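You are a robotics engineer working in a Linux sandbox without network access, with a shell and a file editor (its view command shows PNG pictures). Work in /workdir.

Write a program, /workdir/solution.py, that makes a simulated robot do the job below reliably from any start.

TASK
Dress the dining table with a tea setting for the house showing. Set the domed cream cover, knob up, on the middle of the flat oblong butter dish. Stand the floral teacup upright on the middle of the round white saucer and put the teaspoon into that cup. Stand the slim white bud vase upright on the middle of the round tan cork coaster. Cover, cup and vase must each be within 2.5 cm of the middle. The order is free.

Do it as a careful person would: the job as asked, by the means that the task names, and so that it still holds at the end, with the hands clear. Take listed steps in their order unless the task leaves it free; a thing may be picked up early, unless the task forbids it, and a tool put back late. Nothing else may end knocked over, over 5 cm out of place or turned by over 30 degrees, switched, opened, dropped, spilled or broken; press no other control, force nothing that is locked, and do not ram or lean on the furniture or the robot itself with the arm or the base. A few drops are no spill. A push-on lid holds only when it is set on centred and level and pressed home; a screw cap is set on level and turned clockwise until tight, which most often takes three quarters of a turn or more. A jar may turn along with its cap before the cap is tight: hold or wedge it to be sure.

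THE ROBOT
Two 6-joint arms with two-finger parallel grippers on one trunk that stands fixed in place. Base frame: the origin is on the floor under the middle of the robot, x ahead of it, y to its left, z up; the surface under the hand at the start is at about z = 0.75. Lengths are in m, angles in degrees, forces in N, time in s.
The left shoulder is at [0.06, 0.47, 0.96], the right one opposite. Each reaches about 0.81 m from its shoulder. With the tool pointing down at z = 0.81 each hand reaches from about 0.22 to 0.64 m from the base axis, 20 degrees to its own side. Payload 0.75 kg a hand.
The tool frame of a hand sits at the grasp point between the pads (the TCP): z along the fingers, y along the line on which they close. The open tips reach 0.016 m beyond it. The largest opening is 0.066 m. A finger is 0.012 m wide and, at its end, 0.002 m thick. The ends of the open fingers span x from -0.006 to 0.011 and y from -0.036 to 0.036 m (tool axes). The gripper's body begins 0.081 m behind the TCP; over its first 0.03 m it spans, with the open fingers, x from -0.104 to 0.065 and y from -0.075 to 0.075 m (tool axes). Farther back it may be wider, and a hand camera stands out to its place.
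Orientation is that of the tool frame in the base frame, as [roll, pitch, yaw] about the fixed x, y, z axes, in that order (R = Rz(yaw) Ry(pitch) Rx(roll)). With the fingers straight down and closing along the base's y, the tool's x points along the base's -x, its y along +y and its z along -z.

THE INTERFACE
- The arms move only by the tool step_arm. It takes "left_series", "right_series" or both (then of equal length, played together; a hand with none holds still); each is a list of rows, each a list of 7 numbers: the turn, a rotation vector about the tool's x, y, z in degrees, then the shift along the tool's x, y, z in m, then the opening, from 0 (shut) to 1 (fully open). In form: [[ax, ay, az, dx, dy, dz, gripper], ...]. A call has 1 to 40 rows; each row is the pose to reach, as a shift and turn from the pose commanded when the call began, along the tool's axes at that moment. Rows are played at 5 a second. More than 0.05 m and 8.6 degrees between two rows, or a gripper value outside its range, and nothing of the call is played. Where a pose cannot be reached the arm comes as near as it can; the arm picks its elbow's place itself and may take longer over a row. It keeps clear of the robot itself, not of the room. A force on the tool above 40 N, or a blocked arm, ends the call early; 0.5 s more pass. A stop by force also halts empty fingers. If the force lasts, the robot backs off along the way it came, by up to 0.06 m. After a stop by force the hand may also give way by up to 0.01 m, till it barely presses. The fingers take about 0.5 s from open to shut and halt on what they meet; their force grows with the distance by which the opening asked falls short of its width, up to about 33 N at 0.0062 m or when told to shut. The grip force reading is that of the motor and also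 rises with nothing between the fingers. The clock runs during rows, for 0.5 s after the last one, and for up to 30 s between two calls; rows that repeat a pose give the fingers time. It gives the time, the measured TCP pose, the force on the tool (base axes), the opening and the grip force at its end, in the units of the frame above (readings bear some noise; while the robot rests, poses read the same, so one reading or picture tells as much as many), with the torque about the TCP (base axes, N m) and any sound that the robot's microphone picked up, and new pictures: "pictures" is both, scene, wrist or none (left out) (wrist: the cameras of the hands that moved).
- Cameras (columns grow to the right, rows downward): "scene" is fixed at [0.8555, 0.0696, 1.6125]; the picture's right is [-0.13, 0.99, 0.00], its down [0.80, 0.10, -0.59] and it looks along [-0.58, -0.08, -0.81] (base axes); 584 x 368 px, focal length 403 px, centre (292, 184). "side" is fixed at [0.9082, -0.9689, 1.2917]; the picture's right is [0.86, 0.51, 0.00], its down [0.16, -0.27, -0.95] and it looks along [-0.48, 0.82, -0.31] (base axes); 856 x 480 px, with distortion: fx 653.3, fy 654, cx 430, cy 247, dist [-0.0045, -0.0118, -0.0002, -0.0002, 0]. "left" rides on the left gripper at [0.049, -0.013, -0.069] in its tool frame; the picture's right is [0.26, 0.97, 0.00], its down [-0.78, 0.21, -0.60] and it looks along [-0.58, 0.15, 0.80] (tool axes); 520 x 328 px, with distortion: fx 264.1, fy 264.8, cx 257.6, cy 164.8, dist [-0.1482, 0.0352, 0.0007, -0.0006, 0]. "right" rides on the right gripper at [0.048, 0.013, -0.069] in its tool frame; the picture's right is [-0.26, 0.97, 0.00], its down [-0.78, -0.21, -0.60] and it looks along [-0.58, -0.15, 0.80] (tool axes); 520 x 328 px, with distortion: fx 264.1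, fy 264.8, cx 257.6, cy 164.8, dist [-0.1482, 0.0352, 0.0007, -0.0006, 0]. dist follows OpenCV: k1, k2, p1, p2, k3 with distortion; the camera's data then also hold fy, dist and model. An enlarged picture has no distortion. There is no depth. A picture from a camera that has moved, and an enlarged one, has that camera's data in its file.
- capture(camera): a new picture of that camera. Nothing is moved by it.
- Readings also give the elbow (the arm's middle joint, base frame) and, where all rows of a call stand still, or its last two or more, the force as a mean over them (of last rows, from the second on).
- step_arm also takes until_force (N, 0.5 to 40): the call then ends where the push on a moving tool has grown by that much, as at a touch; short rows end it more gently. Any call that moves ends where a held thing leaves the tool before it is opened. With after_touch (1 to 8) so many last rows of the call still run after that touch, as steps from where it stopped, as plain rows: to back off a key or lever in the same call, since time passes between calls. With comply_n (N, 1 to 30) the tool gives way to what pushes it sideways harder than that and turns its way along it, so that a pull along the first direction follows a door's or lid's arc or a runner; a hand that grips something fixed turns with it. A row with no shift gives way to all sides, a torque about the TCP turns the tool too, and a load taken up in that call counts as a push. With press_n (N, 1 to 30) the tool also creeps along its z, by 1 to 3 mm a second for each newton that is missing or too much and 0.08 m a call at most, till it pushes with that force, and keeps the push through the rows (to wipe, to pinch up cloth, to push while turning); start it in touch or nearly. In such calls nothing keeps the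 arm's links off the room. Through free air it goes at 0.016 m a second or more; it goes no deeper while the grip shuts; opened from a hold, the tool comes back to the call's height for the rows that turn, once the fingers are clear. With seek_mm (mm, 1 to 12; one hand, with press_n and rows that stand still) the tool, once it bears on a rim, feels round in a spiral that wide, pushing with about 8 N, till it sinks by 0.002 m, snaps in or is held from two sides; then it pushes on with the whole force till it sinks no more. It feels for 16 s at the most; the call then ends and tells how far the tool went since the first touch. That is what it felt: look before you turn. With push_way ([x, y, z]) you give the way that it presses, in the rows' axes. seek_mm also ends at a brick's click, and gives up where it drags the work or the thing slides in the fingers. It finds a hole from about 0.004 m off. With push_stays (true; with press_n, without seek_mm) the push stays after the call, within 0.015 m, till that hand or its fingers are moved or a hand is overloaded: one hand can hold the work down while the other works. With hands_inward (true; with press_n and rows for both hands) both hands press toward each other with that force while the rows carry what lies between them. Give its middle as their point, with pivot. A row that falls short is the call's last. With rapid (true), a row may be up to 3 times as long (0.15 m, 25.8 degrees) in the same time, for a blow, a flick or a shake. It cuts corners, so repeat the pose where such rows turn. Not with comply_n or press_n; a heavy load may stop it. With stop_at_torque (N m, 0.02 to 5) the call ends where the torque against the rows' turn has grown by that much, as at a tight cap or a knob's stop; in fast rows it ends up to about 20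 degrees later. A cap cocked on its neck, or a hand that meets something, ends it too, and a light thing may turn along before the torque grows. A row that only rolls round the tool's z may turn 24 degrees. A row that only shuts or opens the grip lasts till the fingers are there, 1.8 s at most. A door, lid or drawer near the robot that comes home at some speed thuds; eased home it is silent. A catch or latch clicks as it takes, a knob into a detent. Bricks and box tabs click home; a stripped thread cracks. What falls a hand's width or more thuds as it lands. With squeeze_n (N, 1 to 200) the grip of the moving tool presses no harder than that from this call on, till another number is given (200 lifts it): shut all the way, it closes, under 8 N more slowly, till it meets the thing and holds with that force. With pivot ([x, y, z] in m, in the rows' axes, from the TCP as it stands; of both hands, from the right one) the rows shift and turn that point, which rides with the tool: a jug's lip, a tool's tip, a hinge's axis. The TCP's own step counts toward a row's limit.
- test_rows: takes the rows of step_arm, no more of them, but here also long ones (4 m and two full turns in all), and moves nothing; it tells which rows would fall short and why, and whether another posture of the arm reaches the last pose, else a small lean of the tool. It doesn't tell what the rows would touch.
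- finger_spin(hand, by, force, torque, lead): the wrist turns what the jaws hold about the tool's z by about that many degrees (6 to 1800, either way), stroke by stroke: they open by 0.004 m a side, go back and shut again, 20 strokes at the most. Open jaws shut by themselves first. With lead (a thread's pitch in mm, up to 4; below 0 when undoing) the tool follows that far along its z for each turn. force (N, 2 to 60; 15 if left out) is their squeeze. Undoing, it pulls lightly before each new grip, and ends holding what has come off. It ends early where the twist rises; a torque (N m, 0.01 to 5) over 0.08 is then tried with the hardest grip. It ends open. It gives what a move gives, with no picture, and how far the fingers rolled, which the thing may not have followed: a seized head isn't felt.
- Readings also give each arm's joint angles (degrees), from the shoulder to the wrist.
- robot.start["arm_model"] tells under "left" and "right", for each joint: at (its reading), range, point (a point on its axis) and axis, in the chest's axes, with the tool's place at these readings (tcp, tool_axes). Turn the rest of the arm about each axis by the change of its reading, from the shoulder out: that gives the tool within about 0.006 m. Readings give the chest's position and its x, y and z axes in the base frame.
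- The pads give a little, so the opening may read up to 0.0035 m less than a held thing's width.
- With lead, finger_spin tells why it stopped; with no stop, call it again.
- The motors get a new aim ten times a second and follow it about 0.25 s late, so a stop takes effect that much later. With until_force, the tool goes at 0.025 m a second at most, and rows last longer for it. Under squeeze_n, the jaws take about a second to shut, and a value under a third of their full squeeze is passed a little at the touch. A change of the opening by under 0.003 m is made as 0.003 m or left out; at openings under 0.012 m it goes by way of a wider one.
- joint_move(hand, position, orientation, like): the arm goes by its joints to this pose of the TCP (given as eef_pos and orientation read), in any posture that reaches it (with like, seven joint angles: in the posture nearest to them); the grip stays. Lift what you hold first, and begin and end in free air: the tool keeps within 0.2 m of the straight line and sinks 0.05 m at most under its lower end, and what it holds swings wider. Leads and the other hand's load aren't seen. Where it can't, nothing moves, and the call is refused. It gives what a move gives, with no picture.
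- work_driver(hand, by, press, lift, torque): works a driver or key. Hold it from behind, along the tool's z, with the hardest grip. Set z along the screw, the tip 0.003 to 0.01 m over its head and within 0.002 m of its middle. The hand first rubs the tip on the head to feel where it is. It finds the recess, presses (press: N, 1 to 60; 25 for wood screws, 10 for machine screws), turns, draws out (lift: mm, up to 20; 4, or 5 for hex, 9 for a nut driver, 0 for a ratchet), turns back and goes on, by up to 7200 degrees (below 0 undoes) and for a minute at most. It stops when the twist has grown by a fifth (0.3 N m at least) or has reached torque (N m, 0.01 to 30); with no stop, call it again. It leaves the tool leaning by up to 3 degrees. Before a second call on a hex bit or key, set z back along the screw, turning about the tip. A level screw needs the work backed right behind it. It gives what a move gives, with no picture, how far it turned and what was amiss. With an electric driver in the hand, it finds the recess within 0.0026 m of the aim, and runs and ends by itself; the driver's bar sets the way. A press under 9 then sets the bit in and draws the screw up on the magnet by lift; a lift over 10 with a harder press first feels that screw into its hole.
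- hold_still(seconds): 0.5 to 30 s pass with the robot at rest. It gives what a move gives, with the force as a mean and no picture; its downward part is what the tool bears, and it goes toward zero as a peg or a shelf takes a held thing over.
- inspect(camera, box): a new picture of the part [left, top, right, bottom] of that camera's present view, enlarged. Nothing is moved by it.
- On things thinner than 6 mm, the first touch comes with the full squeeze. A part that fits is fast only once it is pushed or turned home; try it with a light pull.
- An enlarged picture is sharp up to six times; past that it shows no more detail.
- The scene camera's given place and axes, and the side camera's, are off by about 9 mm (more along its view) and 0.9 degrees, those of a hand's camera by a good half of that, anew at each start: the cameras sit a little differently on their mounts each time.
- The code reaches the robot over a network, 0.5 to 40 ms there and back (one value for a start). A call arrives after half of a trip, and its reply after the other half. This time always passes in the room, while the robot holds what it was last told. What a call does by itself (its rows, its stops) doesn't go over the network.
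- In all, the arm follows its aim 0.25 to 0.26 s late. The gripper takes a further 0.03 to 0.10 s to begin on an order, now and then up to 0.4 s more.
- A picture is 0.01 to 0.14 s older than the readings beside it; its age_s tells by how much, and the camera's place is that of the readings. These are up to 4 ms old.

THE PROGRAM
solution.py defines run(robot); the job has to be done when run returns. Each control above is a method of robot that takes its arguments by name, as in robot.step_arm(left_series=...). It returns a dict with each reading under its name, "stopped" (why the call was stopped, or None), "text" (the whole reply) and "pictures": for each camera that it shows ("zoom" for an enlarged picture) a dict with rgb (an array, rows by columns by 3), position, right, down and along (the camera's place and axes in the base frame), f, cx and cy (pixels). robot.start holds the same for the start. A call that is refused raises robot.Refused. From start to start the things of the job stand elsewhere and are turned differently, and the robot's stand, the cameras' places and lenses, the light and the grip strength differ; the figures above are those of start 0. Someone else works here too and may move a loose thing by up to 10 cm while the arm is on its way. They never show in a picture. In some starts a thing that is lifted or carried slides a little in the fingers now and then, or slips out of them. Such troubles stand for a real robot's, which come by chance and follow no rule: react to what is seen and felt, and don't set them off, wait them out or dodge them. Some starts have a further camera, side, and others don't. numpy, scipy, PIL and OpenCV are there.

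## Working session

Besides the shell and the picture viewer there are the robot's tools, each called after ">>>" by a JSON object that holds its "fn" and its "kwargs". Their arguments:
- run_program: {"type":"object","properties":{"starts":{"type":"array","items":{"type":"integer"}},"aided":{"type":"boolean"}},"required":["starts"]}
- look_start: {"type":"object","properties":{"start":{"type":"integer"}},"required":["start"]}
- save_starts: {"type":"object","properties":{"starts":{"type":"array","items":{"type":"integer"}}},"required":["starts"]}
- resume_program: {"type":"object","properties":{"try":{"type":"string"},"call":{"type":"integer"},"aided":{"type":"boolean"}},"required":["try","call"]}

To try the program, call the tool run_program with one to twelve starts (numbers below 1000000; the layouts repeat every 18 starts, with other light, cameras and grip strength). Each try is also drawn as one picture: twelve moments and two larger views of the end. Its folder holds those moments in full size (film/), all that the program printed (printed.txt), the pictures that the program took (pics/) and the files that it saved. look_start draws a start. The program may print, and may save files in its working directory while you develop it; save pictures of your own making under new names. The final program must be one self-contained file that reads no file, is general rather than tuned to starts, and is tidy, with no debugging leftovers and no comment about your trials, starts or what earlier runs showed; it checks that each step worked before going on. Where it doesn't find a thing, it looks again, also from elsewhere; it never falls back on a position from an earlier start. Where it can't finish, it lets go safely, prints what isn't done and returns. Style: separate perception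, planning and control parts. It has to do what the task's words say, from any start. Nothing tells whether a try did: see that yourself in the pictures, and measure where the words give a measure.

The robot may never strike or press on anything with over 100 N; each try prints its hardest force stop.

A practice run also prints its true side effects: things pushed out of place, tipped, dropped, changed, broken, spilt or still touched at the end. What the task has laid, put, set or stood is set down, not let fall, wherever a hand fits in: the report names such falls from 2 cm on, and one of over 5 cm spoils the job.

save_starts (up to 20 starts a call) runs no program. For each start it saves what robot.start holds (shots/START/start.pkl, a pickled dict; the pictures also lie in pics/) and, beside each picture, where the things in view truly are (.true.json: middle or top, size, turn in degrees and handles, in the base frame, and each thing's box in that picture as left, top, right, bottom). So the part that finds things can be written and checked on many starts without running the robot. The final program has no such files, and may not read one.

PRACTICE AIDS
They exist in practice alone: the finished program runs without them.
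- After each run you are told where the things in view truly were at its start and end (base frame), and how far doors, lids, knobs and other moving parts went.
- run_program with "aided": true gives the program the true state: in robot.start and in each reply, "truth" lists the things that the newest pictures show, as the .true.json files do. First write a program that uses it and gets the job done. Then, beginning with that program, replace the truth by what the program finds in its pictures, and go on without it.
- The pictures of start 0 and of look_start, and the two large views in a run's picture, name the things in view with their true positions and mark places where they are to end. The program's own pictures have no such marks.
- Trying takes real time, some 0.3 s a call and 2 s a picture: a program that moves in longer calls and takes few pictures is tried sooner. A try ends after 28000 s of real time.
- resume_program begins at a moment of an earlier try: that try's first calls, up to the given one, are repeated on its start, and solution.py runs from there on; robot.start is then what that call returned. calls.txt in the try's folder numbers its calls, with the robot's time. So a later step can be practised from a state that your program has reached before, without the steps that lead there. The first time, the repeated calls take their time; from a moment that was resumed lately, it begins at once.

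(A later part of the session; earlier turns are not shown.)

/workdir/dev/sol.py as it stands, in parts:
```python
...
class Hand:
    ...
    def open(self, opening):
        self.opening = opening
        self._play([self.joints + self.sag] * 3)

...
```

>>> {"fn": "run_program", "kwargs": {"starts": [13,14,15,16,17,25,27,28], "aided": true}}

```text
start 13: the program ran to its end; ended at 647 s after 381 calls; force stops 0; side effects: none; picture: runs/011_start13/film.png
truly, at the start (base frame, m): butter dish lid middle [0.642, 0.286, 0.787], turned 90.0 degrees; butter dish top [0.59, -0.041, 0.756], turned 90.0 degrees; floral teacup middle [0.349, 0.145, 0.783], turned 0.0 degrees; saucer top [0.434, 0.002, 0.755], turned 85.0 degrees; teaspoon middle [0.326, -0.213, 0.757], turned 71.0 degrees; bud vase middle [0.549, -0.316, 0.825], turned -99.0 degrees; coaster top [0.439, -0.277, 0.756], turned 177.0 degrees; coaster middle [0.439, -0.277, 0.753], turned 177.0 degrees; gold-rimmed saucer middle [0.434, 0.002, 0.759], turned 85.0 degrees; butter dish middle [0.59, -0.041, 0.758], turned 90.0 degrees
truly, at the end (base frame, m): butter dish lid middle [0.589, -0.04, 0.794], turned -90.0 degrees; butter dish top [0.59, -0.041, 0.756], turned 90.0 degrees; floral teacup middle [0.445, -0.002, 0.788], turned -20.0 degrees; saucer top [0.434, 0.002, 0.755], turned 85.0 degrees; teaspoon middle [0.369, -0.215, 0.758], turned 112.0 degrees; bud vase middle [0.549, -0.319, 0.825], turned -85.0 degrees; coaster top [0.439, -0.277, 0.756], turned 177.0 degrees; coaster middle [0.439, -0.277, 0.753], turned 177.0 degrees
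the table has changed on the way to the spoon
the right arm stopped: stopped in row 23 (right hand): the held thing left the tool; the commanded pose is now the measured one
the spoon has slipped from the fingers
the right arm stopped: stopped in row 10 (right hand): the held thing left the tool; the commanded pose is now the measured one
the vase has slipped from the fingers
the table has changed on the way to the spoon
the table has changed on the way to the spoon
the table has changed on the way to the spoon
the table has changed on the way to the spoon
the table has changed on the way to the spoon
the table has changed on the way to the spoon
the table has changed on the way to the spoon
the table has changed on the way to the spoon
the table has changed on the way to the spoon
the table has changed on the way to the spoon
the table has changed on the way to the spoon
the table has changed on the way to the spoon
the table has changed on the way to the spoon
the table has changed on the way to the spoon
done: set the cover on the butter dish
done: stand the cup on the saucer
NOT done: put the spoon into the cup
NOT done: stand the vase on the coaster
end: cover 1 cup 3 spoon 226 vase 118
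looks 66 cpu 262

start 14: the program ran to its end; ended at 280 s after 171 calls; force stops 0; side effects: none; picture: runs/011_start14/film.png
truly, at the start (base frame, m): butter dish lid middle [0.586, 0.293, 0.787], turned 90.0 degrees; butter dish top [0.562, 0.066, 0.756], turned -170.0 degrees; floral teacup middle [0.316, 0.194, 0.783], turned 0.0 degrees; saucer top [0.351, 0.06, 0.755], turned 0.0 degrees; teaspoon middle [0.331, -0.05, 0.757], turned 0.0 degrees; bud vase middle [0.544, -0.121, 0.825], turned -72.0 degrees; coaster top [0.389, -0.206, 0.756], turned 128.0 degrees; gold-rimmed saucer middle [0.351, 0.06, 0.759], turned 0.0 degrees; coaster middle [0.389, -0.206, 0.753], turned 128.0 degrees; butter dish middle [0.562, 0.066, 0.758], turned -170.0 degrees
truly, at the end (base frame, m): butter dish lid middle [0.562, 0.066, 0.794], turned 10.0 degrees; butter dish top [0.562, 0.066, 0.756], turned -170.0 degrees; floral teacup middle [0.362, 0.055, 0.788], turned -7.0 degrees; saucer top [0.351, 0.06, 0.755], turned 0.0 degrees; teaspoon middle [0.316, 0.063, 0.813], turned -16.0 degrees; bud vase middle [0.388, -0.207, 0.831], turned -77.0 degrees; coaster top [0.389, -0.206, 0.756], turned 128.0 degrees; coaster middle [0.389, -0.206, 0.753], turned 128.0 degrees
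done: set the cover on the butter dish
done: stand the cup on the saucer
done: put the spoon into the cup
done: stand the vase on the coaster
end: cover 0 cup 5 spoon 47 vase 1
looks 33 cpu 74

start 15: the program ran to its end; ended at 260 s after 161 calls; force stops 1, the hardest at 40 N; side effects: none; picture: runs/011_start15/film.png
truly, at the start (base frame, m): butter dish lid middle [0.592, 0.312, 0.787], turned 90.0 degrees; butter dish top [0.609, -0.013, 0.756], turned 98.0 degrees; floral teacup middle [0.545, 0.172, 0.783], turned 0.0 degrees; saucer top [0.359, 0.133, 0.755], turned 98.0 degrees; teaspoon middle [0.384, -0.019, 0.757], turned -23.0 degrees; bud vase middle [0.596, -0.276, 0.825], turned 33.0 degrees; coaster top [0.424, -0.291, 0.756], turned 165.0 degrees; gold-rimmed saucer middle [0.359, 0.133, 0.759], turned 98.0 degrees; coaster middle [0.424, -0.291, 0.753], turned 165.0 degrees; butter dish middle [0.609, -0.013, 0.758], turned 98.0 degrees
truly, at the end (base frame, m): butter dish lid middle [0.611, -0.014, 0.794], turned 97.0 degrees; butter dish top [0.609, -0.013, 0.756], turned 98.0 degrees; floral teacup middle [0.369, 0.132, 0.788], turned -3.0 degrees; saucer top [0.359, 0.133, 0.755], turned 98.0 degrees; teaspoon middle [0.326, 0.125, 0.811], turned 9.0 degrees; bud vase middle [0.423, -0.29, 0.831], turned 23.0 degrees; coaster top [0.424, -0.291, 0.756], turned 165.0 degrees; coaster middle [0.424, -0.291, 0.753], turned 165.0 degrees
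the left arm stopped: stopped in row 27 (left hand): the force on the tool passed its limit at 40 N (the readings are from after the stop); the commanded pose is now the measured one
done: set the cover on the butter dish
done: stand the cup on the saucer
done: put the spoon into the cup
done: stand the vase on the coaster
end: cover 2 cup 4 spoon 44 vase 1
looks 34 cpu 64

start 16: the program ran to its end; ended at 691 s after 274 calls; force stops 0; side effects: teaspoon on the floor; teaspoon was dropped, not set down; picture: runs/011_start16/film.png
truly, at the start (base frame, m): butter dish lid middle [0.525, 0.286, 0.787], turned 90.0 degrees; butter dish top [0.532, 0.003, 0.756], turned 95.0 degrees; floral teacup middle [0.314, 0.343, 0.783], turned 0.0 degrees; saucer top [0.339, 0.06, 0.755], turned 0.0 degrees; teaspoon middle [0.319, -0.05, 0.757], turned 0.0 degrees; bud vase middle [0.496, -0.257, 0.825], turned -82.0 degrees; coaster top [0.347, -0.217, 0.756], turned 33.0 degrees; gold-rimmed saucer middle [0.339, 0.06, 0.759], turned 0.0 degrees; coaster middle [0.347, -0.217, 0.753], turned 33.0 degrees; butter dish middle [0.532, 0.003, 0.758], turned 95.0 degrees
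truly, at the end (base frame, m): butter dish lid middle [0.538, 0.005, 0.794], turned 95.0 degrees; floral teacup middle [0.349, 0.06, 0.788], turned 1.0 degrees; saucer top [0.339, 0.06, 0.755], turned 0.0 degrees; bud vase middle [0.346, -0.216, 0.831], turned -83.0 degrees; coaster top [0.347, -0.217, 0.756], turned 33.0 degrees; coaster middle [0.347, -0.217, 0.753], turned 33.0 degrees
the left arm stopped: stopped in row 7 (left hand): the held thing left the tool; the commanded pose is now the measured one
the cup has slipped from the fingers
the left arm stopped: stopped in row 9 (left hand): the held thing left the tool; the commanded pose is now the measured one
the spoon has slipped from the fingers
done: set the cover on the butter dish
done: stand the cup on the saucer
NOT done: put the spoon into the cup
done: stand the vase on the coaster
end: cover 5 cup 4 spoon 507 vase 1
looks 39 cpu 475

start 17: the program ran to its end; ended at 403 s after 242 calls; force stops 0; side effects: none; picture: runs/011_start17/film.png
truly, at the start (base frame, m): butter dish lid middle [0.65, 0.246, 0.787], turned 90.0 degrees; butter dish top [0.59, -0.032, 0.756], turned 90.0 degrees; floral teacup middle [0.414, 0.224, 0.783], turned 0.0 degrees; saucer top [0.34, -0.072, 0.755], turned 8.0 degrees; teaspoon middle [0.46, -0.19, 0.757], turned -85.0 degrees; bud vase middle [0.687, -0.213, 0.825], turned -49.0 degrees; coaster top [0.331, -0.247, 0.756], turned 78.0 degrees; gold-rimmed saucer middle [0.34, -0.072, 0.759], turned 8.0 degrees; coaster middle [0.331, -0.247, 0.753], turned 78.0 degrees; butter dish middle [0.59, -0.032, 0.758], turned 90.0 degrees
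truly, at the end (base frame, m): butter dish lid middle [0.59, -0.029, 0.794], turned 90.0 degrees; butter dish top [0.59, -0.032, 0.756], turned 90.0 degrees; floral teacup middle [0.35, -0.072, 0.788], turned 10.0 degrees; saucer top [0.34, -0.072, 0.755], turned 8.0 degrees; teaspoon middle [0.309, -0.066, 0.81], turned -21.0 degrees; bud vase middle [0.33, -0.251, 0.831], turned -82.0 degrees; coaster top [0.331, -0.247, 0.756], turned 78.0 degrees; coaster middle [0.331, -0.247, 0.753], turned 78.0 degrees
the table has changed on the way to the spoon
done: set the cover on the butter dish
done: stand the cup on the saucer
done: put the spoon into the cup
done: stand the vase on the coaster
end: cover 3 cup 5 spoon 41 vase 4
looks 45 cpu 119

start 25: the program ran to its end; ended at 316 s after 199 calls; force stops 0; side effects: none; picture: runs/011_start25/film.png
truly, at the start (base frame, m): butter dish lid middle [0.537, 0.187, 0.787], turned 90.0 degrees; butter dish top [0.574, -0.064, 0.756], turned 84.0 degrees; floral teacup middle [0.38, 0.136, 0.783], turned 0.0 degrees; saucer top [0.363, -0.024, 0.755], turned 103.0 degrees; teaspoon middle [0.347, -0.163, 0.757], turned -178.0 degrees; bud vase middle [0.564, -0.222, 0.825], turned 8.0 degrees; coaster top [0.428, -0.266, 0.756], turned 100.0 degrees; coaster middle [0.428, -0.266, 0.753], turned 100.0 degrees; gold-rimmed saucer middle [0.363, -0.024, 0.759], turned 103.0 degrees; butter dish middle [0.574, -0.064, 0.758], turned 84.0 degrees
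truly, at the end (base frame, m): butter dish lid middle [0.577, -0.065, 0.794], turned 84.0 degrees; butter dish top [0.575, -0.066, 0.756], turned 84.0 degrees; floral teacup middle [0.375, -0.023, 0.788], turned 17.0 degrees; saucer top [0.363, -0.024, 0.755], turned 103.0 degrees; teaspoon middle [0.389, -0.043, 0.811], turned 151.0 degrees; bud vase middle [0.428, -0.266, 0.831], turned 14.0 degrees; coaster top [0.428, -0.266, 0.756], turned 100.0 degrees; coaster middle [0.428, -0.266, 0.753], turned 100.0 degrees
the table has changed on the way to the cup
done: set the cover on the butter dish
done: stand the cup on the saucer
done: put the spoon into the cup
done: stand the vase on the coaster
end: cover 2 cup 4 spoon 24 vase 0
looks 44 cpu 71

start 27: the program ran to its end; ended at 334 s after 193 calls; force stops 0; side effects: none; picture: runs/011_start27/film.png
truly, at the start (base frame, m): butter dish lid middle [0.705, 0.13, 0.787], turned 90.0 degrees; butter dish top [0.59, -0.042, 0.756], turned 90.0 degrees; floral teacup middle [0.428, 0.163, 0.783], turned 0.0 degrees; saucer top [0.44, -0.012, 0.755], turned 0.0 degrees; teaspoon middle [0.321, -0.168, 0.757], turned 109.0 degrees; bud vase middle [0.587, -0.192, 0.825], turned 31.0 degrees; coaster top [0.444, -0.235, 0.756], turned 34.0 degrees; coaster middle [0.444, -0.235, 0.753], turned 34.0 degrees; gold-rimmed saucer middle [0.44, -0.012, 0.759], turned 0.0 degrees; butter dish middle [0.59, -0.042, 0.758], turned 90.0 degrees
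truly, at the end (base frame, m): butter dish lid middle [0.592, -0.043, 0.794], turned 90.0 degrees; butter dish top [0.59, -0.042, 0.756], turned 90.0 degrees; floral teacup middle [0.458, -0.011, 0.788], turned 13.0 degrees; saucer top [0.44, -0.012, 0.755], turned 0.0 degrees; teaspoon middle [0.469, 0.003, 0.81], turned -145.0 degrees; bud vase middle [0.442, -0.235, 0.831], turned 25.0 degrees; coaster top [0.444, -0.235, 0.756], turned 34.0 degrees; coaster middle [0.444, -0.235, 0.753], turned 34.0 degrees
the table has changed on the way to the cup
the right arm stopped: stopped in row 10 (right hand): the held thing left the tool; the commanded pose is now the measured one
the spoon has slipped from the fingers
done: set the cover on the butter dish
done: stand the cup on the saucer
done: put the spoon into the cup
done: stand the vase on the coaster
end: cover 2 cup 5 spoon 18 vase 2
looks 40 cpu 89

start 28: the program ran to its end; ended at 444 s after 216 calls; force stops 0; side effects: none; picture: runs/011_start28/film.png
truly, at the start (base frame, m): butter dish lid middle [0.634, 0.251, 0.787], turned 90.0 degrees; butter dish top [0.59, 0.041, 0.756], turned 90.0 degrees; floral teacup middle [0.457, 0.249, 0.783], turned 0.0 degrees; saucer top [0.366, 0.062, 0.755], turned 147.0 degrees; teaspoon middle [0.348, -0.109, 0.757], turned -148.0 degrees; bud vase middle [0.588, -0.134, 0.825], turned -85.0 degrees; coaster top [0.404, -0.251, 0.756], turned -140.0 degrees; gold-rimmed saucer middle [0.366, 0.062, 0.759], turned 147.0 degrees; coaster middle [0.404, -0.251, 0.753], turned -140.0 degrees; butter dish middle [0.59, 0.041, 0.758], turned 90.0 degrees
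truly, at the end (base frame, m): butter dish lid middle [0.593, 0.041, 0.794], turned 90.0 degrees; butter dish top [0.59, 0.041, 0.756], turned 90.0 degrees; floral teacup middle [0.457, 0.249, 0.783], turned 0.0 degrees; saucer top [0.366, 0.062, 0.755], turned 147.0 degrees; teaspoon middle [0.348, -0.109, 0.757], turned -148.0 degrees; bud vase middle [0.588, -0.134, 0.825], turned -85.0 degrees; coaster top [0.404, -0.251, 0.756], turned -140.0 degrees; coaster middle [0.404, -0.251, 0.753], turned -140.0 degrees
the table has changed on the way with the cover
the table has changed on the way to the cup
the table has changed on the way to the cup
the table has changed on the way to the cup
the table has changed on the way to the cup
the table has changed on the way to the cup
the table has changed on the way to the cup
the table has changed on the way to the cup
the table has changed on the way to the cup
the table has changed on the way to the cup
the table has changed on the way to the cup
the table has changed on the way to the cup
the table has changed on the way to the cup
the table has changed on the way to the cup
the table has changed on the way to the cup
the table has changed on the way to the cup
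the table has changed on the way to the cup
the table has changed on the way to the cup
the table has changed on the way to the cup
the table has changed on the way to the cup
done: set the cover on the butter dish
NOT done: stand the cup on the saucer
NOT done: put the spoon into the cup
NOT done: stand the vase on the coaster
end: cover 3 cup 202 spoon 374 vase 218
looks 51 cpu 195
```

```bash
cd /workdir; echo == 16; grep -n -E "plan |MOVED|shut|STOPPED|TEXT|LOOK.*spo:[0-9-]+/[0-9-]+$" runs/011_start16/log.txt | cut -c1-175 | sed -n '5,26p'; echo == 13;  grep -n -E "plan |MOVED|shut|STOPPED|TEXT|find spoon|SETBACK in pick" runs/011_start13/log.txt | cut -c1-150 | sed -n '13,48p'
```

```text
== 16
33:[33 70s] shut width 22.7 z 823.3 cpu 0.0
35:[34 73s] MOVED cover [0.525, 0.286, 0.787] -> [0.52, 0.288, 0.818] yaw 90.0 90.0 tilt 1
39:[36 73s] plan cover left goal [530.   3. 756.] tilt 30 top 0.86 q [-42.  26.  44. -12.  41.  15.] cpu 0.0
61:[55 100s] plan cup left goal [335.  61. 755.] tilt 10 top 0.85 q [-63.  34.  57.   6.  70. -39.] cpu 0.1
74:[66 120s] shut width 2.8 z 809.3 cpu 0.0
76:[67 122s] MOVED cup [0.315, 0.34, 0.784] -> [0.313, 0.342, 0.821] yaw -4.0 -4.0 tilt 3
80:[69 122s] plan cup left goal [335.  61. 755.] tilt 9 top 0.85 q [-62.  34.  58.   4.  71. -41.] cpu 0.0
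82:[70 125s] STOPPED stopped in row 7 (left hand): the held thing left the tool; the commanded pose is now the measured one | time: 125.3 left_eef_pos: [0.2819, 0.2445, 0.8473
84:[71 127s] shut width 0.0 z 847.4 cpu 0.0
93:[79 135s] plan cup left goal [335.  61. 755.] tilt 10 top 0.85 q [-64.  38.  64.   8.  65. -26.] cpu 0.1
106:[89 155s] shut width 3.4 z 809.2 cpu 0.0
108:[90 157s] MOVED cup [0.305, 0.292, 0.785] -> [0.306, 0.291, 0.824] yaw 8.0 8.0 tilt 3
112:[92 157s] plan cup left goal [335.  61. 755.] tilt 8 top 0.85 q [-63.  38.  64.   5.  65. -24.] cpu 0.0
133:[112 186s] plan spoon left goal [296.  71. 809.] tilt 24 top 0.93 q [-53.  38.  63. -18.  83. -39.] cpu 0.1
146:[133 221s] shut width 7.0 z 768.5 cpu 0.0
148:[134 224s] MOVED spoon [0.319, -0.049, 0.757] -> [0.318, -0.048, 0.795] yaw 0.0 0.0 tilt 2
149:[136 224s] LOOK 26 dis:94/- sau:97/98 coa:80/83 vas:77/- cov:76/- cup:84/69 spo:49/93
152:[136 224s] plan spoon left goal [297.  70. 810.] tilt 26 top 0.93 q [-53.  38.  62. -19.  84. -40.] cpu 0.1
154:[137 227s] STOPPED stopped in row 9 (left hand): the held thing left the tool; the commanded pose is now the measured one | time: 227.0 left_eef_pos: [0.2819, -0.0337, 0.8
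155:[137 227s] TEXT heard: thud, thud
157:[138 229s] shut width 0.0 z 882.8 cpu 0.0
176:[155 239s] plan vase right goal [ 346. -216.  756.] tilt 0 top 0.92 q [40. 65. 96.  3. 60.  3.] cpu 0.0
== 13
131:[124 220s] plan spoon right goal [474.   1. 810.] tilt 46 top 0.92 q [ 60.  25.  46. -48.  59. -92.] cpu 0.1
139:[131 234s] MOVED spoon [0.326, -0.213, 0.757] -> [0.366, -0.277, 0.757] yaw 71.0 70.0 tilt 18
141:[134 234s] find spoon spots 4 -> [ 370. -276.  750.] 0.75 cpu 2.2
145:[134 234s] SETBACK in pick_up the table has changed on the way to the spoon
146:[140 245s] find spoon spots 4 -> [ 371. -275.  750.] 0.67 cpu 2.4
151:[140 245s] plan spoon right goal [474.  11. 810.] tilt 45 top 0.92 q [  58.   30.   55.  -49.   45. -100.] cpu 0.1
164:[153 267s] shut width 6.7 z 766.6 cpu 0.0
166:[154 270s] MOVED spoon [0.366, -0.277, 0.757] -> [0.366, -0.277, 0.794] yaw 70.0 70.0 tilt 18
171:[157 270s] plan spoon right goal [475.   1. 810.] tilt 47 top 0.92 q [ 60.  27.  50. -51.  57. -88.] cpu 0.1
173:[158 277s] STOPPED stopped in row 23 (right hand): the held thing left the tool; the commanded pose is now the measured one | time: 276.7 left_eef
175:[159 279s] shut width 0.0 z 866.8 cpu 0.0
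178:[167 288s] find spoon spots 4 -> [ 374. -213.  750.] 0.55 cpu 3.2
179:[168 288s] find spoon spots 45 -> [ 375. -217.  750.] 0.52 cpu 18.7
180:[170 288s] find spoon spots 4 -> [ 373. -212.  750.] 0.59 cpu 1.7
181:[171 288s] find spoon spots 4 -> None 0.00 cpu 1.5
182:[172 288s] find spoon spots 4 -> None 0.00 cpu 1.2
183:[173 288s] find spoon spots 4 -> None 0.00 cpu 1.1
184:[174 288s] find spoon spots 4 -> None 0.00 cpu 1.6
185:[175 288s] find spoon spots 4 -> None 0.00 cpu 1.7
186:[176 288s] find spoon spots 4 -> None 0.00 cpu 1.1
187:[177 288s] find spoon spots 4 -> None 0.00 cpu 1.1
188:[180 288s] find spoon spots 4 -> [ 373. -212.  750.] 0.54 cpu 5.0
189:[181 288s] find spoon spots 45 -> [ 376. -221.  750.] 0.52 cpu 27.8
194:[181 288s] plan vase right goal [ 444. -275.  756.] tilt 0 top 0.92 q [26. 58. 85.  2. 64.  1.] cpu 0.0
207:[195 375s] shut width 28.1 z 880.8 cpu 0.0
209:[196 378s] STOPPED stopped in row 10 (right hand): the held thing left the tool; the commanded pose is now the measured one | time: 378.2 left_eef
210:[197 380s] shut width 0.0 z 915.2 cpu 0.0
214:[206 389s] find spoon spots 4 -> [ 374. -212.  750.] 0.55 cpu 3.3
215:[207 389s] find spoon spots 45 -> [ 375. -213.  750.] 0.57 cpu 18.7
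216:[209 389s] find spoon spots 4 -> [ 374. -212.  750.] 0.59 cpu 1.6
217:[211 389s] find spoon spots 4 -> [241. 139. 750.] 0.62 cpu 1.6
218:[212 389s] find spoon spots 4 -> None 0.00 cpu 1.0
219:[213 389s] find spoon spots 4 -> None 0.00 cpu 1.1
220:[214 389s] find spoon spots 4 -> None 0.00 cpu 1.6
221:[215 389s] find spoon spots 4 -> None 0.00 cpu 1.5
222:[216 389s] find spoon spots 4 -> None 0.00 cpu 1.1
```

View /workdir/runs/011_start16/film.png

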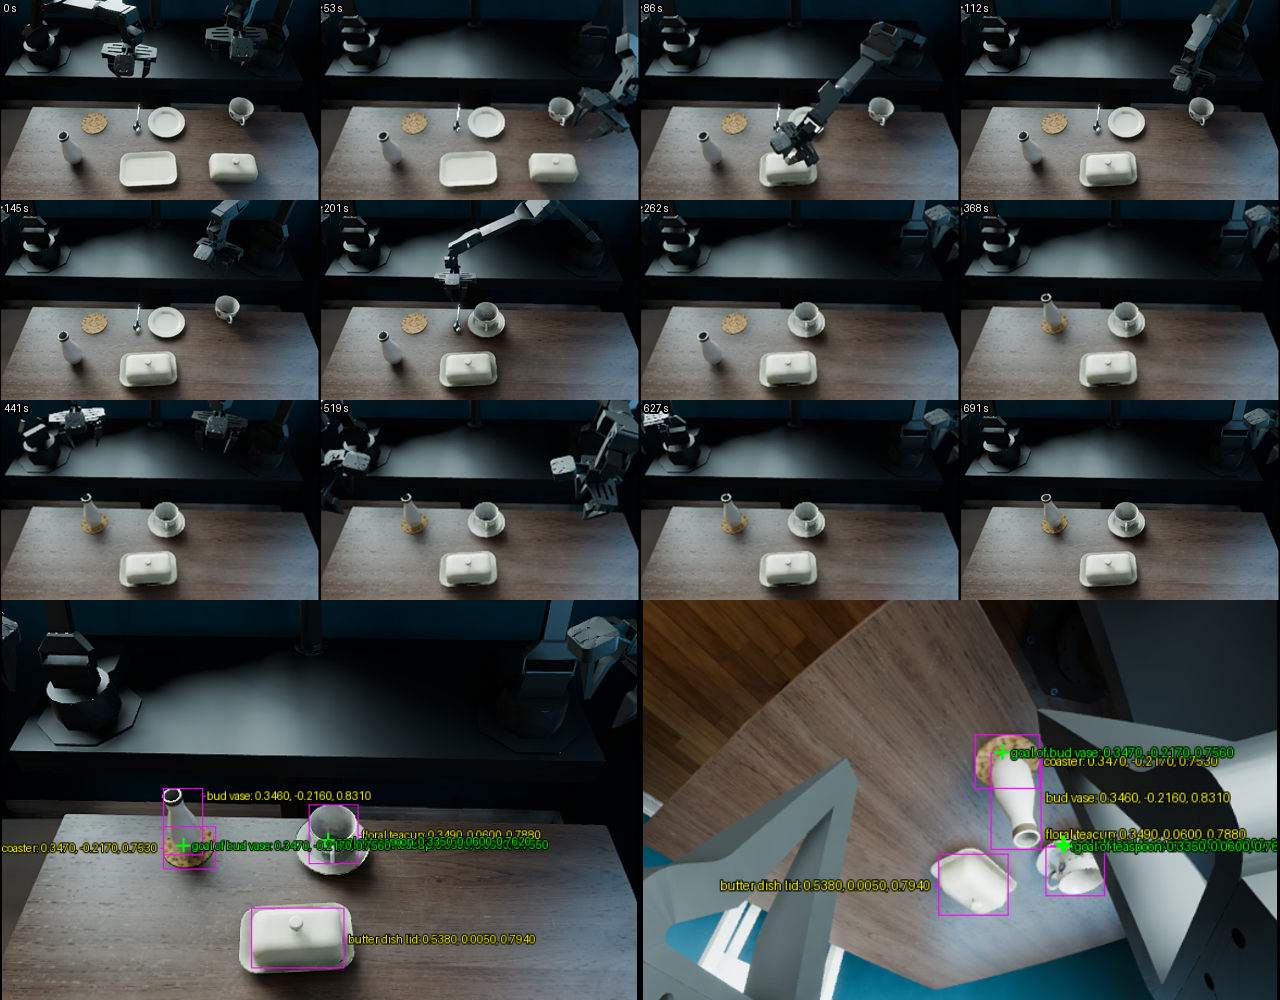

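```bash
cd /workdir && grep -n -E "LOOK|find|SETBACK|err|MOVED" runs/011_start28/log.txt | cut -c1-170 | sed -n '18,46p'; grep -E "SETBACK in pick" -B4 runs/011_start13/log.txt | tail -6 | cut -c1-170;  python3 - <<'EOF'
import sys,glob; sys.path.insert(0,'/workdir/dev')
from util import *
fs=sorted(glob.glob('/workdir/runs/011_start13/look*.pkl')); print(pickle.load(open(fs[-1],'rb'))['truth']['spoon'])
EOF
```

```text
29:[22 63s] MOVED cover [0.635, 0.251, 0.787] -> [0.628, 0.252, 0.804] yaw 90.0 89.0 tilt 2
30:[24 63s] LOOK 5 dis:98/99 sau:98/- coa:-/- vas:73/96 cup:72/19 spo:70/- cov:93/88
32:[24 63s]     err [2.8 7.2 0. ] cup[  10.4 -431.8    0.2] spo[-5.6 -2.8  0.2] cov[-0.3  0.5  0.1]t2
35:[27 69s] find cup spots 4 -> [ 522. -170.  750.] 0.33 cpu 0.5
36:[27 69s] LOOK 6 dis:93/- sau:99/- coa:-/- vas:84/- spo:-/- cov:94/92
38:[27 69s]     err [ 2.6  7.  -0. ] spo[-5.4 -2.6  0.2] cov[-0.8 -0.4 -0.1]t1
39:[27 69s] SETBACK in bring the table has changed on the way with the cover
41:[31 73s] LOOK 7 dis:97/- sau:96/- coa:85/89 vas:75/- spo:-/- cov:93/92
43:[31 73s]     err [2.1 6.7 0. ] spo[-5.  -2.2  0.2] cov[-0.6 -0.   0.3]t1
46:[34 75s] LOOK 8 dis:93/- sau:99/- coa:-/- vas:83/99 spo:-/- cov:95/93
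48:[34 75s]     err [ 2.7  6.5 -0. ] spo[-5.6 -2.1  0.2] cov[-0.3 -0.2  0.3]t1
50:[37 78s] LOOK 9 dis:94/- sau:98/- coa:-/- vas:81/- spo:-/- cov:89/93
52:[37 78s]     err [2.6 6.9 0. ] spo[-5.5 -2.4  0.2]
56:[44 86s] LOOK 10 dis:94/- sau:98/- coa:-/- vas:80/- spo:-/- cov:71/94
58:[44 86s]     err [ 2.3  6.6 -0. ] spo[-5.2 -2.1  0.2]
61:[48 96s] find cup spots 4 -> [ 458. -186.  751.] 0.75 cpu 0.6
62:[50 96s] find cup spots 4 -> [ 458. -187.  751.] 0.41 cpu 1.1
63:[51 96s] find spoon spots 4 -> [ 349. -103.  750.] 0.77 cpu 3.0
64:[51 96s] LOOK 11 dis:92/97/96 sau:98/97/98 coa:-/79/96 vas:74/83/89 spo:70/62/77 cov:75/94/90 cup:73/32/17
67:[51 96s]     err [ 3.   6.8 -0. ] spo[-6.6 -2.8  0.2] cup[   7.  -431.1   -0. ]
69:[54 107s] find cup spots 4 -> [ 459. -185.  751.] 0.50 cpu 0.7
70:[54 107s] LOOK 12 dis:92/96 sau:98/- coa:-/99 vas:73/99 spo:69/- cov:76/94 cup:73/18
72:[54 107s]     err [2.8 7.3 0. ] spo[-6.4 -3.2  0.2] cup[   8.4 -430.8    0.1]
73:[54 107s] SETBACK in pick_up the table has changed on the way to the cup
74:[58 114s] find cup spots 4 -> [ 458. -186.  751.] 0.41 cpu 1.2
75:[59 114s] find spoon spots 4 -> [ 350. -103.  750.] 0.76 cpu 3.1
76:[59 114s] LOOK 13 dis:92/97/96 sau:98/97/98 coa:-/78/96 vas:74/87/89 spo:73/66/77 cov:76/94/88 cup:74/31/15
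79:[59 114s]     err [ 3.  7. -0.] spo[-4.3 -1.8  0.2] cup[   7.3 -430.9   -0. ]
81:[62 125s] find cup spots 4 -> [ 459. -184.  751.] 0.50 cpu 0.7
--
[376 636s] find spoon spots 4 -> [195. 213. 750.] 0.56 cpu 1.9
[376 636s] LOOK 65 dis:96/- sau:98/- coa:85/81 cov:87/- cup:69/- vas:92/- spo:62/30
[376 636s]     left corr [-5.9  0.8 -1.  -0.7  0.   1.4] w 31.9
[376 636s]     err [-1.8  4.5 -0. ] coa[ 3.7 -2.7  0. ] vas[4.4 0.2 0. ] spo[-171.2  348.8   -0.8]t176
[376 636s] SETBACK in pick_up the table has changed on the way to the spoon
{'name': 'teaspoon', 'centre': [0.369, -0.215, 0.758], 'size': [0.14, 0.029, 0.014], 'yaw': 112.0, 'tilt': 176, 'foot_top_z': [0.747, 0.769], 'handles': [[0.376, -0.233, 0.759]]}
```

```bash
cd /workdir && head -14 runs/011_start28/log.txt | cut -c1-150; python3 -c "
import cv2,numpy as np
a=cv2.imread('runs/011_start28/look01.jpg'); b=cv2.imread('runs/011_start13/look65.jpg')
b=np.hstack([b,np.zeros((368,1800-b.shape[1],3),np.uint8)])
cv2.imwrite('/tmp/m.png',cv2.resize(np.vstack([a,b]),None,fx=0.85,fy=0.85,interpolation=cv2.INTER_AREA))"
```

```text
[3 10s] find dish spots 45 -> [593.  60. 750.] 0.97 cpu 1.5
[3 10s] find saucer spots 45 -> [367.  80. 750.] 0.98 cpu 0.3
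[3 10s] find coaster spots 45 -> [ 406. -233.  750.] 0.88 cpu 0.3
[3 10s] find cover spots 45 -> [635. 271. 750.] 0.92 cpu 1.7
[3 10s] find vase spots 45 -> [ 593. -114.  750.] 0.75 cpu 0.3
[4 10s] find cup spots 45 -> [ 460. -172.  751.] 0.74 cpu 2.3
[6 10s] find cup spots 4 -> [ 458. -185.  750.] 0.41 cpu 1.4
[7 10s] find spoon spots 45 -> [ 350. -101.  750.] 0.79 cpu 19.8
[7 10s] LOOK 1 dis:98/97/97 sau:98/97/98 coa:-/84/96 cov:92/97/93 vas:74/86/86 cup:74/30/16 spo:70/70/81
[7 10s]     left corr [ 3.3  4.7  1.  -0.9 -0.4  0.9] w 65.9
[7 10s]     right corr [ 6.1  9.2 -0.7  2.4  0.6 -0.2] w 65.9
[7 10s]     err [3.2 7.3 0. ] cup[   7.2 -432.2   -0.4] spo[-6.  -2.9  0.2]
[7 10s] plan cover left goal [592.  48. 756.] tilt 40 top 0.86 q [-35.  24.  44. -27.  37.  44.] cpu 0.0
[10 44s] find cup spots 4 -> [ 459. -185.  750.] 0.48 cpu 0.6
```

View /tmp/m.png

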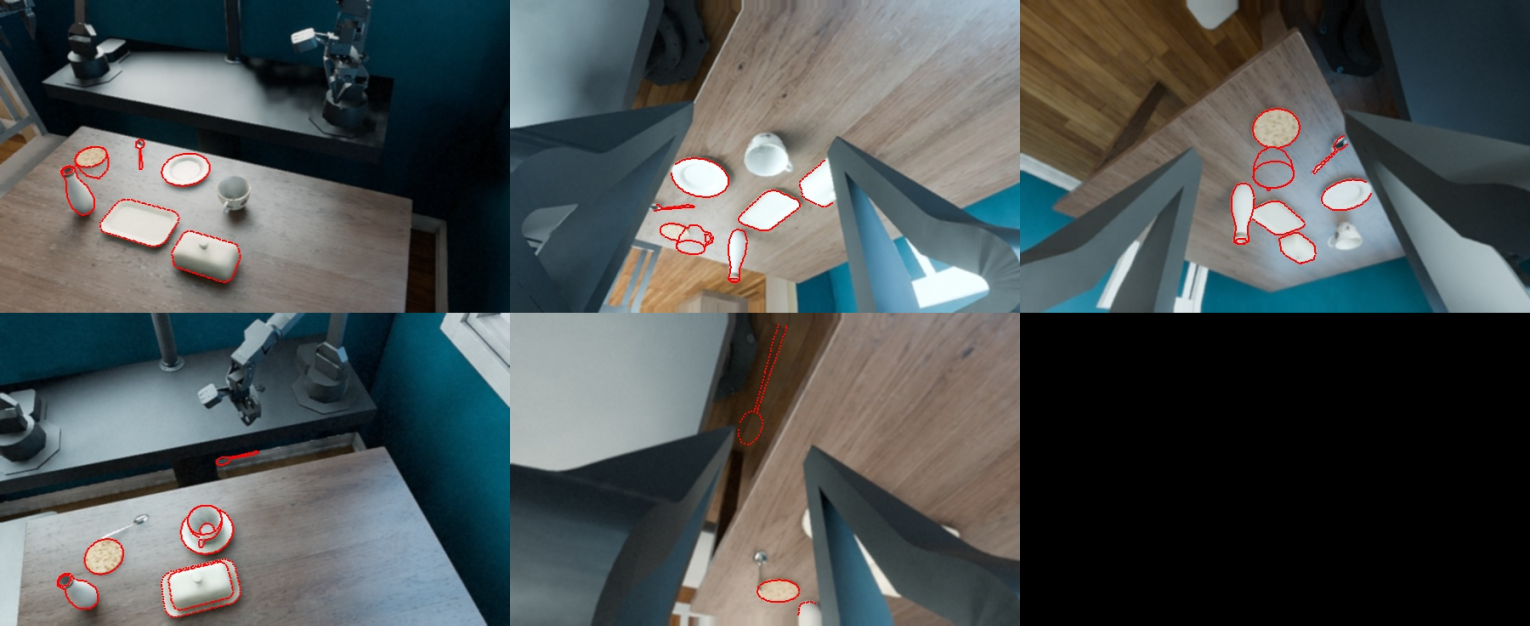

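```bash
cd /workdir && wc -l src/*.py && cat src/00_head.py src/10_shapes.py
```

```text
   94 src/00_head.py
  182 src/10_shapes.py
  375 src/20_perception.py
  298 src/25_scene.py
   56 src/30_kinematics.py
  234 src/35_planning.py
  149 src/40_control.py
  186 src/50_task.py
 1574 total
"""Lay a tea setting: cover on the butter dish, cup on the saucer, spoon in the cup, vase on the coaster.

Perception  fits the outlines of simple solid models to the edges in the pictures. The same fit
            gives the poses of the things, of the fixed cameras and of the hands, whose readings
            are some degrees off.
Planning    chooses hand, grasp and path from the arms' kinematics and the room that is free, with
            a stop on the table where no single hand reaches both ends.
Control     steers the soft arms by their readings, corrected by what the hand cameras see.
The task    looks before each step, checks it afterwards and repeats what did not work.
"""
import itertools

import cv2
import numpy as np
from scipy.spatial import ConvexHull
from scipy.spatial.transform import Rotation

TABLE_Z = 0.75
HANDS = ("left", "right")
UP = np.array([0.0, 0.0, 1.0])


# ======================================================================================
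# Geometry
# ======================================================================================

def frame(position=(0, 0, 0), rotation=None):
    pose = np.eye(4)
    pose[:3, 3] = position
    if rotation is not None:
        pose[:3, :3] = rotation
    return pose


def turn(axes, degrees):
    """Rotation matrix of turns about the fixed axes, in the order given."""
    return Rotation.from_euler(axes, degrees, degrees=True).as_matrix()


def standing(x, y, yaw=0.0, z=TABLE_Z):
    return frame((x, y, z), turn("z", yaw))


def inverse(pose):
    return frame(-pose[:3, :3].T @ pose[:3, 3], pose[:3, :3].T)


def carry(pose, points):
    return np.asarray(points) @ pose[:3, :3].T + pose[:3, 3]


def shifted(pose, shift):
    return frame(pose[:3, 3] + shift, pose[:3, :3])


def nudged(pose, twist):
    """The pose after a shift and a turn about its own origin, both in base axes."""
    return frame(pose[:3, 3] + twist[:3], cv2.Rodrigues(np.asarray(twist[3:], float))[0] @ pose[:3, :3])


def difference(pose, origin):
    """The twist for which nudged(origin, twist) is the pose."""
    rotvec = Rotation.from_matrix(pose[:3, :3] @ origin[:3, :3].T).as_rotvec()
    return np.concatenate([pose[:3, 3] - origin[:3, 3], rotvec])


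def line(start, end, extra_turns=0):
    """Poses along the straight way after start up to end; what is upright at both stays upright."""
    spin = np.radians(yaw_of(end @ inverse(start))) + 2 * np.pi * extra_turns
    rest = difference(nudged(end, [0, 0, 0, 0, 0, -spin]), start)
    count = int(max(length(rest[:3]) / 0.015, (length(rest[3:]) + abs(spin)) / 0.1)) + 1
    return [nudged(nudged(start, share * rest), [0, 0, 0, 0, 0, share * spin])
            for share in np.arange(1, count + 1) / count]


def yaw_of(pose):
    return np.degrees(np.arctan2(pose[1, 0], pose[0, 0]))


def tilt_of(pose):
    return np.degrees(np.arccos(np.clip(pose[2, 2], -1, 1)))


def wrapped(angle, period=360.0):
    return (angle + period / 2) % period - period / 2


def length(vectors):
    return np.linalg.norm(vectors, axis=-1)


def spread(shift, degrees):
    """Standard deviations of a twist; each part is one number or one for each axis."""
    return np.concatenate([np.ones(3) * shift, np.ones(3) * np.radians(degrees)])
def grid(*ranges):
    return np.array(list(itertools.product(*ranges)), float)


def around(reach, step):
    """Evenly spaced numbers from -reach to reach, with zero among them."""
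    count = int(round(reach / step))
    return np.arange(-count, count + 1) * step


# ======================================================================================
# Models of the things and of the robot (sizes in mm)
# ======================================================================================

class Solid:
    """The convex hull of some points."""

    def __init__(self, millimetres):
        hull = ConvexHull(np.asarray(millimetres, float) / 1000)
        self.corners = hull.points[hull.vertices]
        self.planes = np.unique(hull.equations.round(5), axis=0)
        self.centre = (self.corners.min(0) + self.corners.max(0)) / 2
        self.radius = length(self.corners - self.centre).max()
        self.edges = hull.points[hull.simplices[:, [0, 1, 1, 2, 2, 0]].reshape(-1, 2)]

    def gap(self, points, limit=0.05):
        """The least distance to the points, up to the limit; negative if one is inside."""
        near = points[length(points - self.centre) < self.radius + limit]
        if not len(near):
            return limit
        return min(limit, (near @ self.planes[:, :3].T + self.planes[:, 3]).max(1).min())

    def hides(self, eye, points, margin):
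        """For each point, whether the solid, grown by the margin, lies between it and the eye."""
        rays, hidden = points - eye, np.zeros(len(points), bool)
        near = length(np.cross(rays, self.centre - eye)) < (self.radius + margin) * length(rays)
        if near.any():
            outside = self.planes[:, :3] @ eye + self.planes[:, 3] - margin
            slope = rays[near] @ self.planes[:, :3].T
            crossing = -outside / np.where(abs(slope) < 1e-9, 1e-9, slope)
            enter = np.where(slope < 0, crossing, 0).max(1)
            hidden[near] = enter < np.where(slope < 0, 1, np.minimum(crossing, 1)).min(1)
        return hidden


class Vessel(Solid):
    """A round solid that is open at the top."""

    def hides(self, eye, points, margin):
        height, mouth = self.corners[:, 2].max(), length(self.corners[:, :2]).max()
        share = (eye[2] - height) / np.maximum(eye[2] - points[:, 2:], 1e-6)
        through = length((eye + share * (points - eye))[:, :2]) < mouth - 2 * margin
        return super().hides(eye, points, margin) & ~(through & (length(points[:, :2]) < mouth))


def ring(z, half_x, half_y=None, corner=None):
    """A circle, or a rectangle with round corners, at height z."""
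    half_y = half_x if half_y is None else half_y
    corner = half_y if corner is None else corner
    arcs = []
    for quarter, signs in enumerate([(1, 1), (-1, 1), (-1, -1), (1, -1)]):
        angles = np.radians(90 * quarter + np.linspace(0, 90, 9))
        middle = np.multiply(signs, (half_x - corner, half_y - corner))
        arcs.append(middle + corner * np.c_[np.cos(angles), np.sin(angles)])
    return np.c_[np.vstack(arcs), np.full(36, z)]


def loft(*rings, kind=Solid):
    return kind(np.vstack([ring(*sizes) for sizes in rings]))


def chain(sections):
    """The solids between each cross-section and the next."""
    return [Solid(np.vstack(pair)) for pair in zip(sections, sections[1:])]


def box(xs, ys, zs):
    return Solid(grid(xs, ys, zs))


class Shape:
    """Convex solids that make up a thing; its origin is the middle of its foot.

    rims:   rings that show as edges from above: the mouth, and a dark floor that is seen through it.
    period: the turn about z after which it looks the same; 0 if it is round.
    tone:   "white", "tan" or "dark or shiny".
    """

    def __init__(self, solids, rims=(), period=360, tone="white"):
        self.solids, self.period, self.tone = solids, period, tone
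        self.rims = [points / 1000 for points in rims]
        self.corners = np.vstack([solid.corners for solid in solids])
        self.height = self.corners[:, 2].max()
        self.radius = length(self.corners[:, :2]).max()
        self.inner = abs(self.corners[:, 1]).max()
        self.middle = (self.corners.min(0) + self.corners.max(0)) / 2 * (1, 1, 0)
        self.flat = self.height < 0.02
        edges = np.vstack([solid.edges for solid in solids])
        points = np.vstack([edges[:, 0] + t * (edges[:, 1] - edges[:, 0]) for t in np.linspace(0, 1, 20)])
        self.skin = points[np.unique(np.round(points / 0.007), axis=0, return_index=True)[1]]


def cup_shape():
    ball = grid(*[(-1, 0, 1)] * 3)
    ball *= 3.4 / np.maximum(length(ball), 1)[:, None]
    handle = [(42, 55), (57.6, 58.3), (65.3, 53.7), (68, 41.6), (53.4, 25), (36, 19.7)]
    body = [loft((0, 23.2), (7, 23.2)), loft((7, 23.2), (15, 34.6), (38.3, 42.2), (66, 44.3), kind=Vessel)]
    return Shape(body + chain([ball + (x, 0, z) for x, z in handle]), [ring(66, 44.3), ring(4, 19.5)])


def spoon_shape():
    """The bowl is at +x."""
    stem = [(-70, 1.8, 1.8), (-66, 3.7, 1.3), (-50, 4.2, 0.7), (-20, 2.6, 6.1), (18, 1.6, 12.5), (26, 2.4, 11.5)]
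    sections = [grid([x], (-half, half), (z - 1.1, z + 1.1)) for x, half, z in stem]
    cos, sin = np.cos(np.radians(np.arange(0, 360, 15))), np.sin(np.radians(np.arange(0, 360, 15)))
    bowl = [np.c_[47 + 23 * size * cos, 13.9 * size * sin * (1 - 0.07 * cos), np.full(24, z)]
            for size, z in ((1, 9.5), (0.7, 3.8), (0.3, 0))]
    return Shape(chain(sections) + [Solid(np.vstack(bowl))], tone="dark or shiny")


SHAPES = {
    "dish": Shape([loft((13, 94.7, 59, 30.5), (15, 94.7, 59, 30.5))], period=180),
    "saucer": Shape([loft((12.3, 71.4), (15.6, 69))], period=0),
    "coaster": Shape([loft((0, 49.6), (5, 49.6), (6, 47.7))], period=0, tone="tan"),
    "cover": Shape([loft((0, 75, 43, 17), (39.5, 72.8, 40.6, 17), (52.5, 63.7, 33, 13)),
                    loft((52, 6), (62, 5.5)),
                    loft((62, 5.5), (66, 11.5), (72, 10.5), (74.5, 6))], period=180),
    "vase": Shape([loft((0, 22.3), (30, 30), (70, 27), (115, 13.6)),
                   loft((115, 13.6), (149, 16.5), (150, 15.5))], [ring(150, 12.8)], period=0),
    "cup": cup_shape(),
    "spoon": spoon_shape(),
}

FLOORS = {"dish": 0.006, "saucer": 0.005, "coaster": 0.006}       # the heights at which they bear a thing
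BASES = {"cover": "dish", "cup": "saucer", "spoon": "cup", "vase": "coaster"}
SPOON_BOWL, SPOON_TIP = np.array([0.047, 0, 0.005]), np.array([0.070, 0, 0.009])

# The ways in which a thing can rest on the table, the proper one first.
RESTS = {name: [np.eye(4)] for name in SHAPES}
RESTS["vase"].append(frame((-0.06, 0, 0.032), turn("y", 94)))

FULL_OPENING = 0.066
PAD_X = 0.003            # the middle of the pads, along the tool's x
TIP_Z = 0.016            # the ends of the fingers, along the tool's z
FINGER_TIP = Shape(chain([grid((-1.9, 7.9), (0, 2.3), [16]), grid((-20, 18), (5, 23.8), [-34])]),
                   tone="dark or shiny")
FINGER = FINGER_TIP.solids + chain([grid((-20, 18), (5, 23.8), [-34]), grid((-31, 29), (5, 31), [-54]),
                                    grid((-22, 22), (0, 31), [-81])])
HAND_BODY = [box((-32, 32), (-75, 75), (-81, -114)),
             box((-36, 30), (-27, 27), (-114, -215)),
             box((-112, -36), (-24, 24), (-98, -158))]
HAND_CAMERA = box((32, 66), (-27, 27), (-64, -100))
ARM_LINK = box((-20, 325), (-35, 35), (-35, 35))


def spoon_in_cup(azimuth, settled=False):
    """The spoon in the cup's frame: just over floor and rim as it is let go, or settled on them."""
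    slope, height = (49, 0.007) if settled else (45, 0.011)
    rotation = turn("yz", (slope, azimuth))
    return frame(turn("z", azimuth) @ (0.017, 0, height) - rotation @ SPOON_TIP, rotation)


def finger_poses(opening):
    """The two fingers in the tool frame."""
    return [frame((0, side * opening / 2, 0), np.diag([1.0, side, 1.0])) for side in (1, -1)]


def fingers(tool, opening):
    """The fingers as bodies, which are pairs of a solid and its pose."""
    return [(solid, tool @ pose) for pose in finger_poses(opening) for solid in FINGER]


def gripper(tool, opening):
    return fingers(tool, opening) + [(solid, tool) for solid in HAND_BODY + [HAND_CAMERA]]


def bodies_of(name, pose):
    return [(solid, pose) for solid in SHAPES[name].solids]


def lowest(name, pose):
    return min(pose[2, 3], carry(pose, SHAPES[name].corners)[:, 2].min())
```

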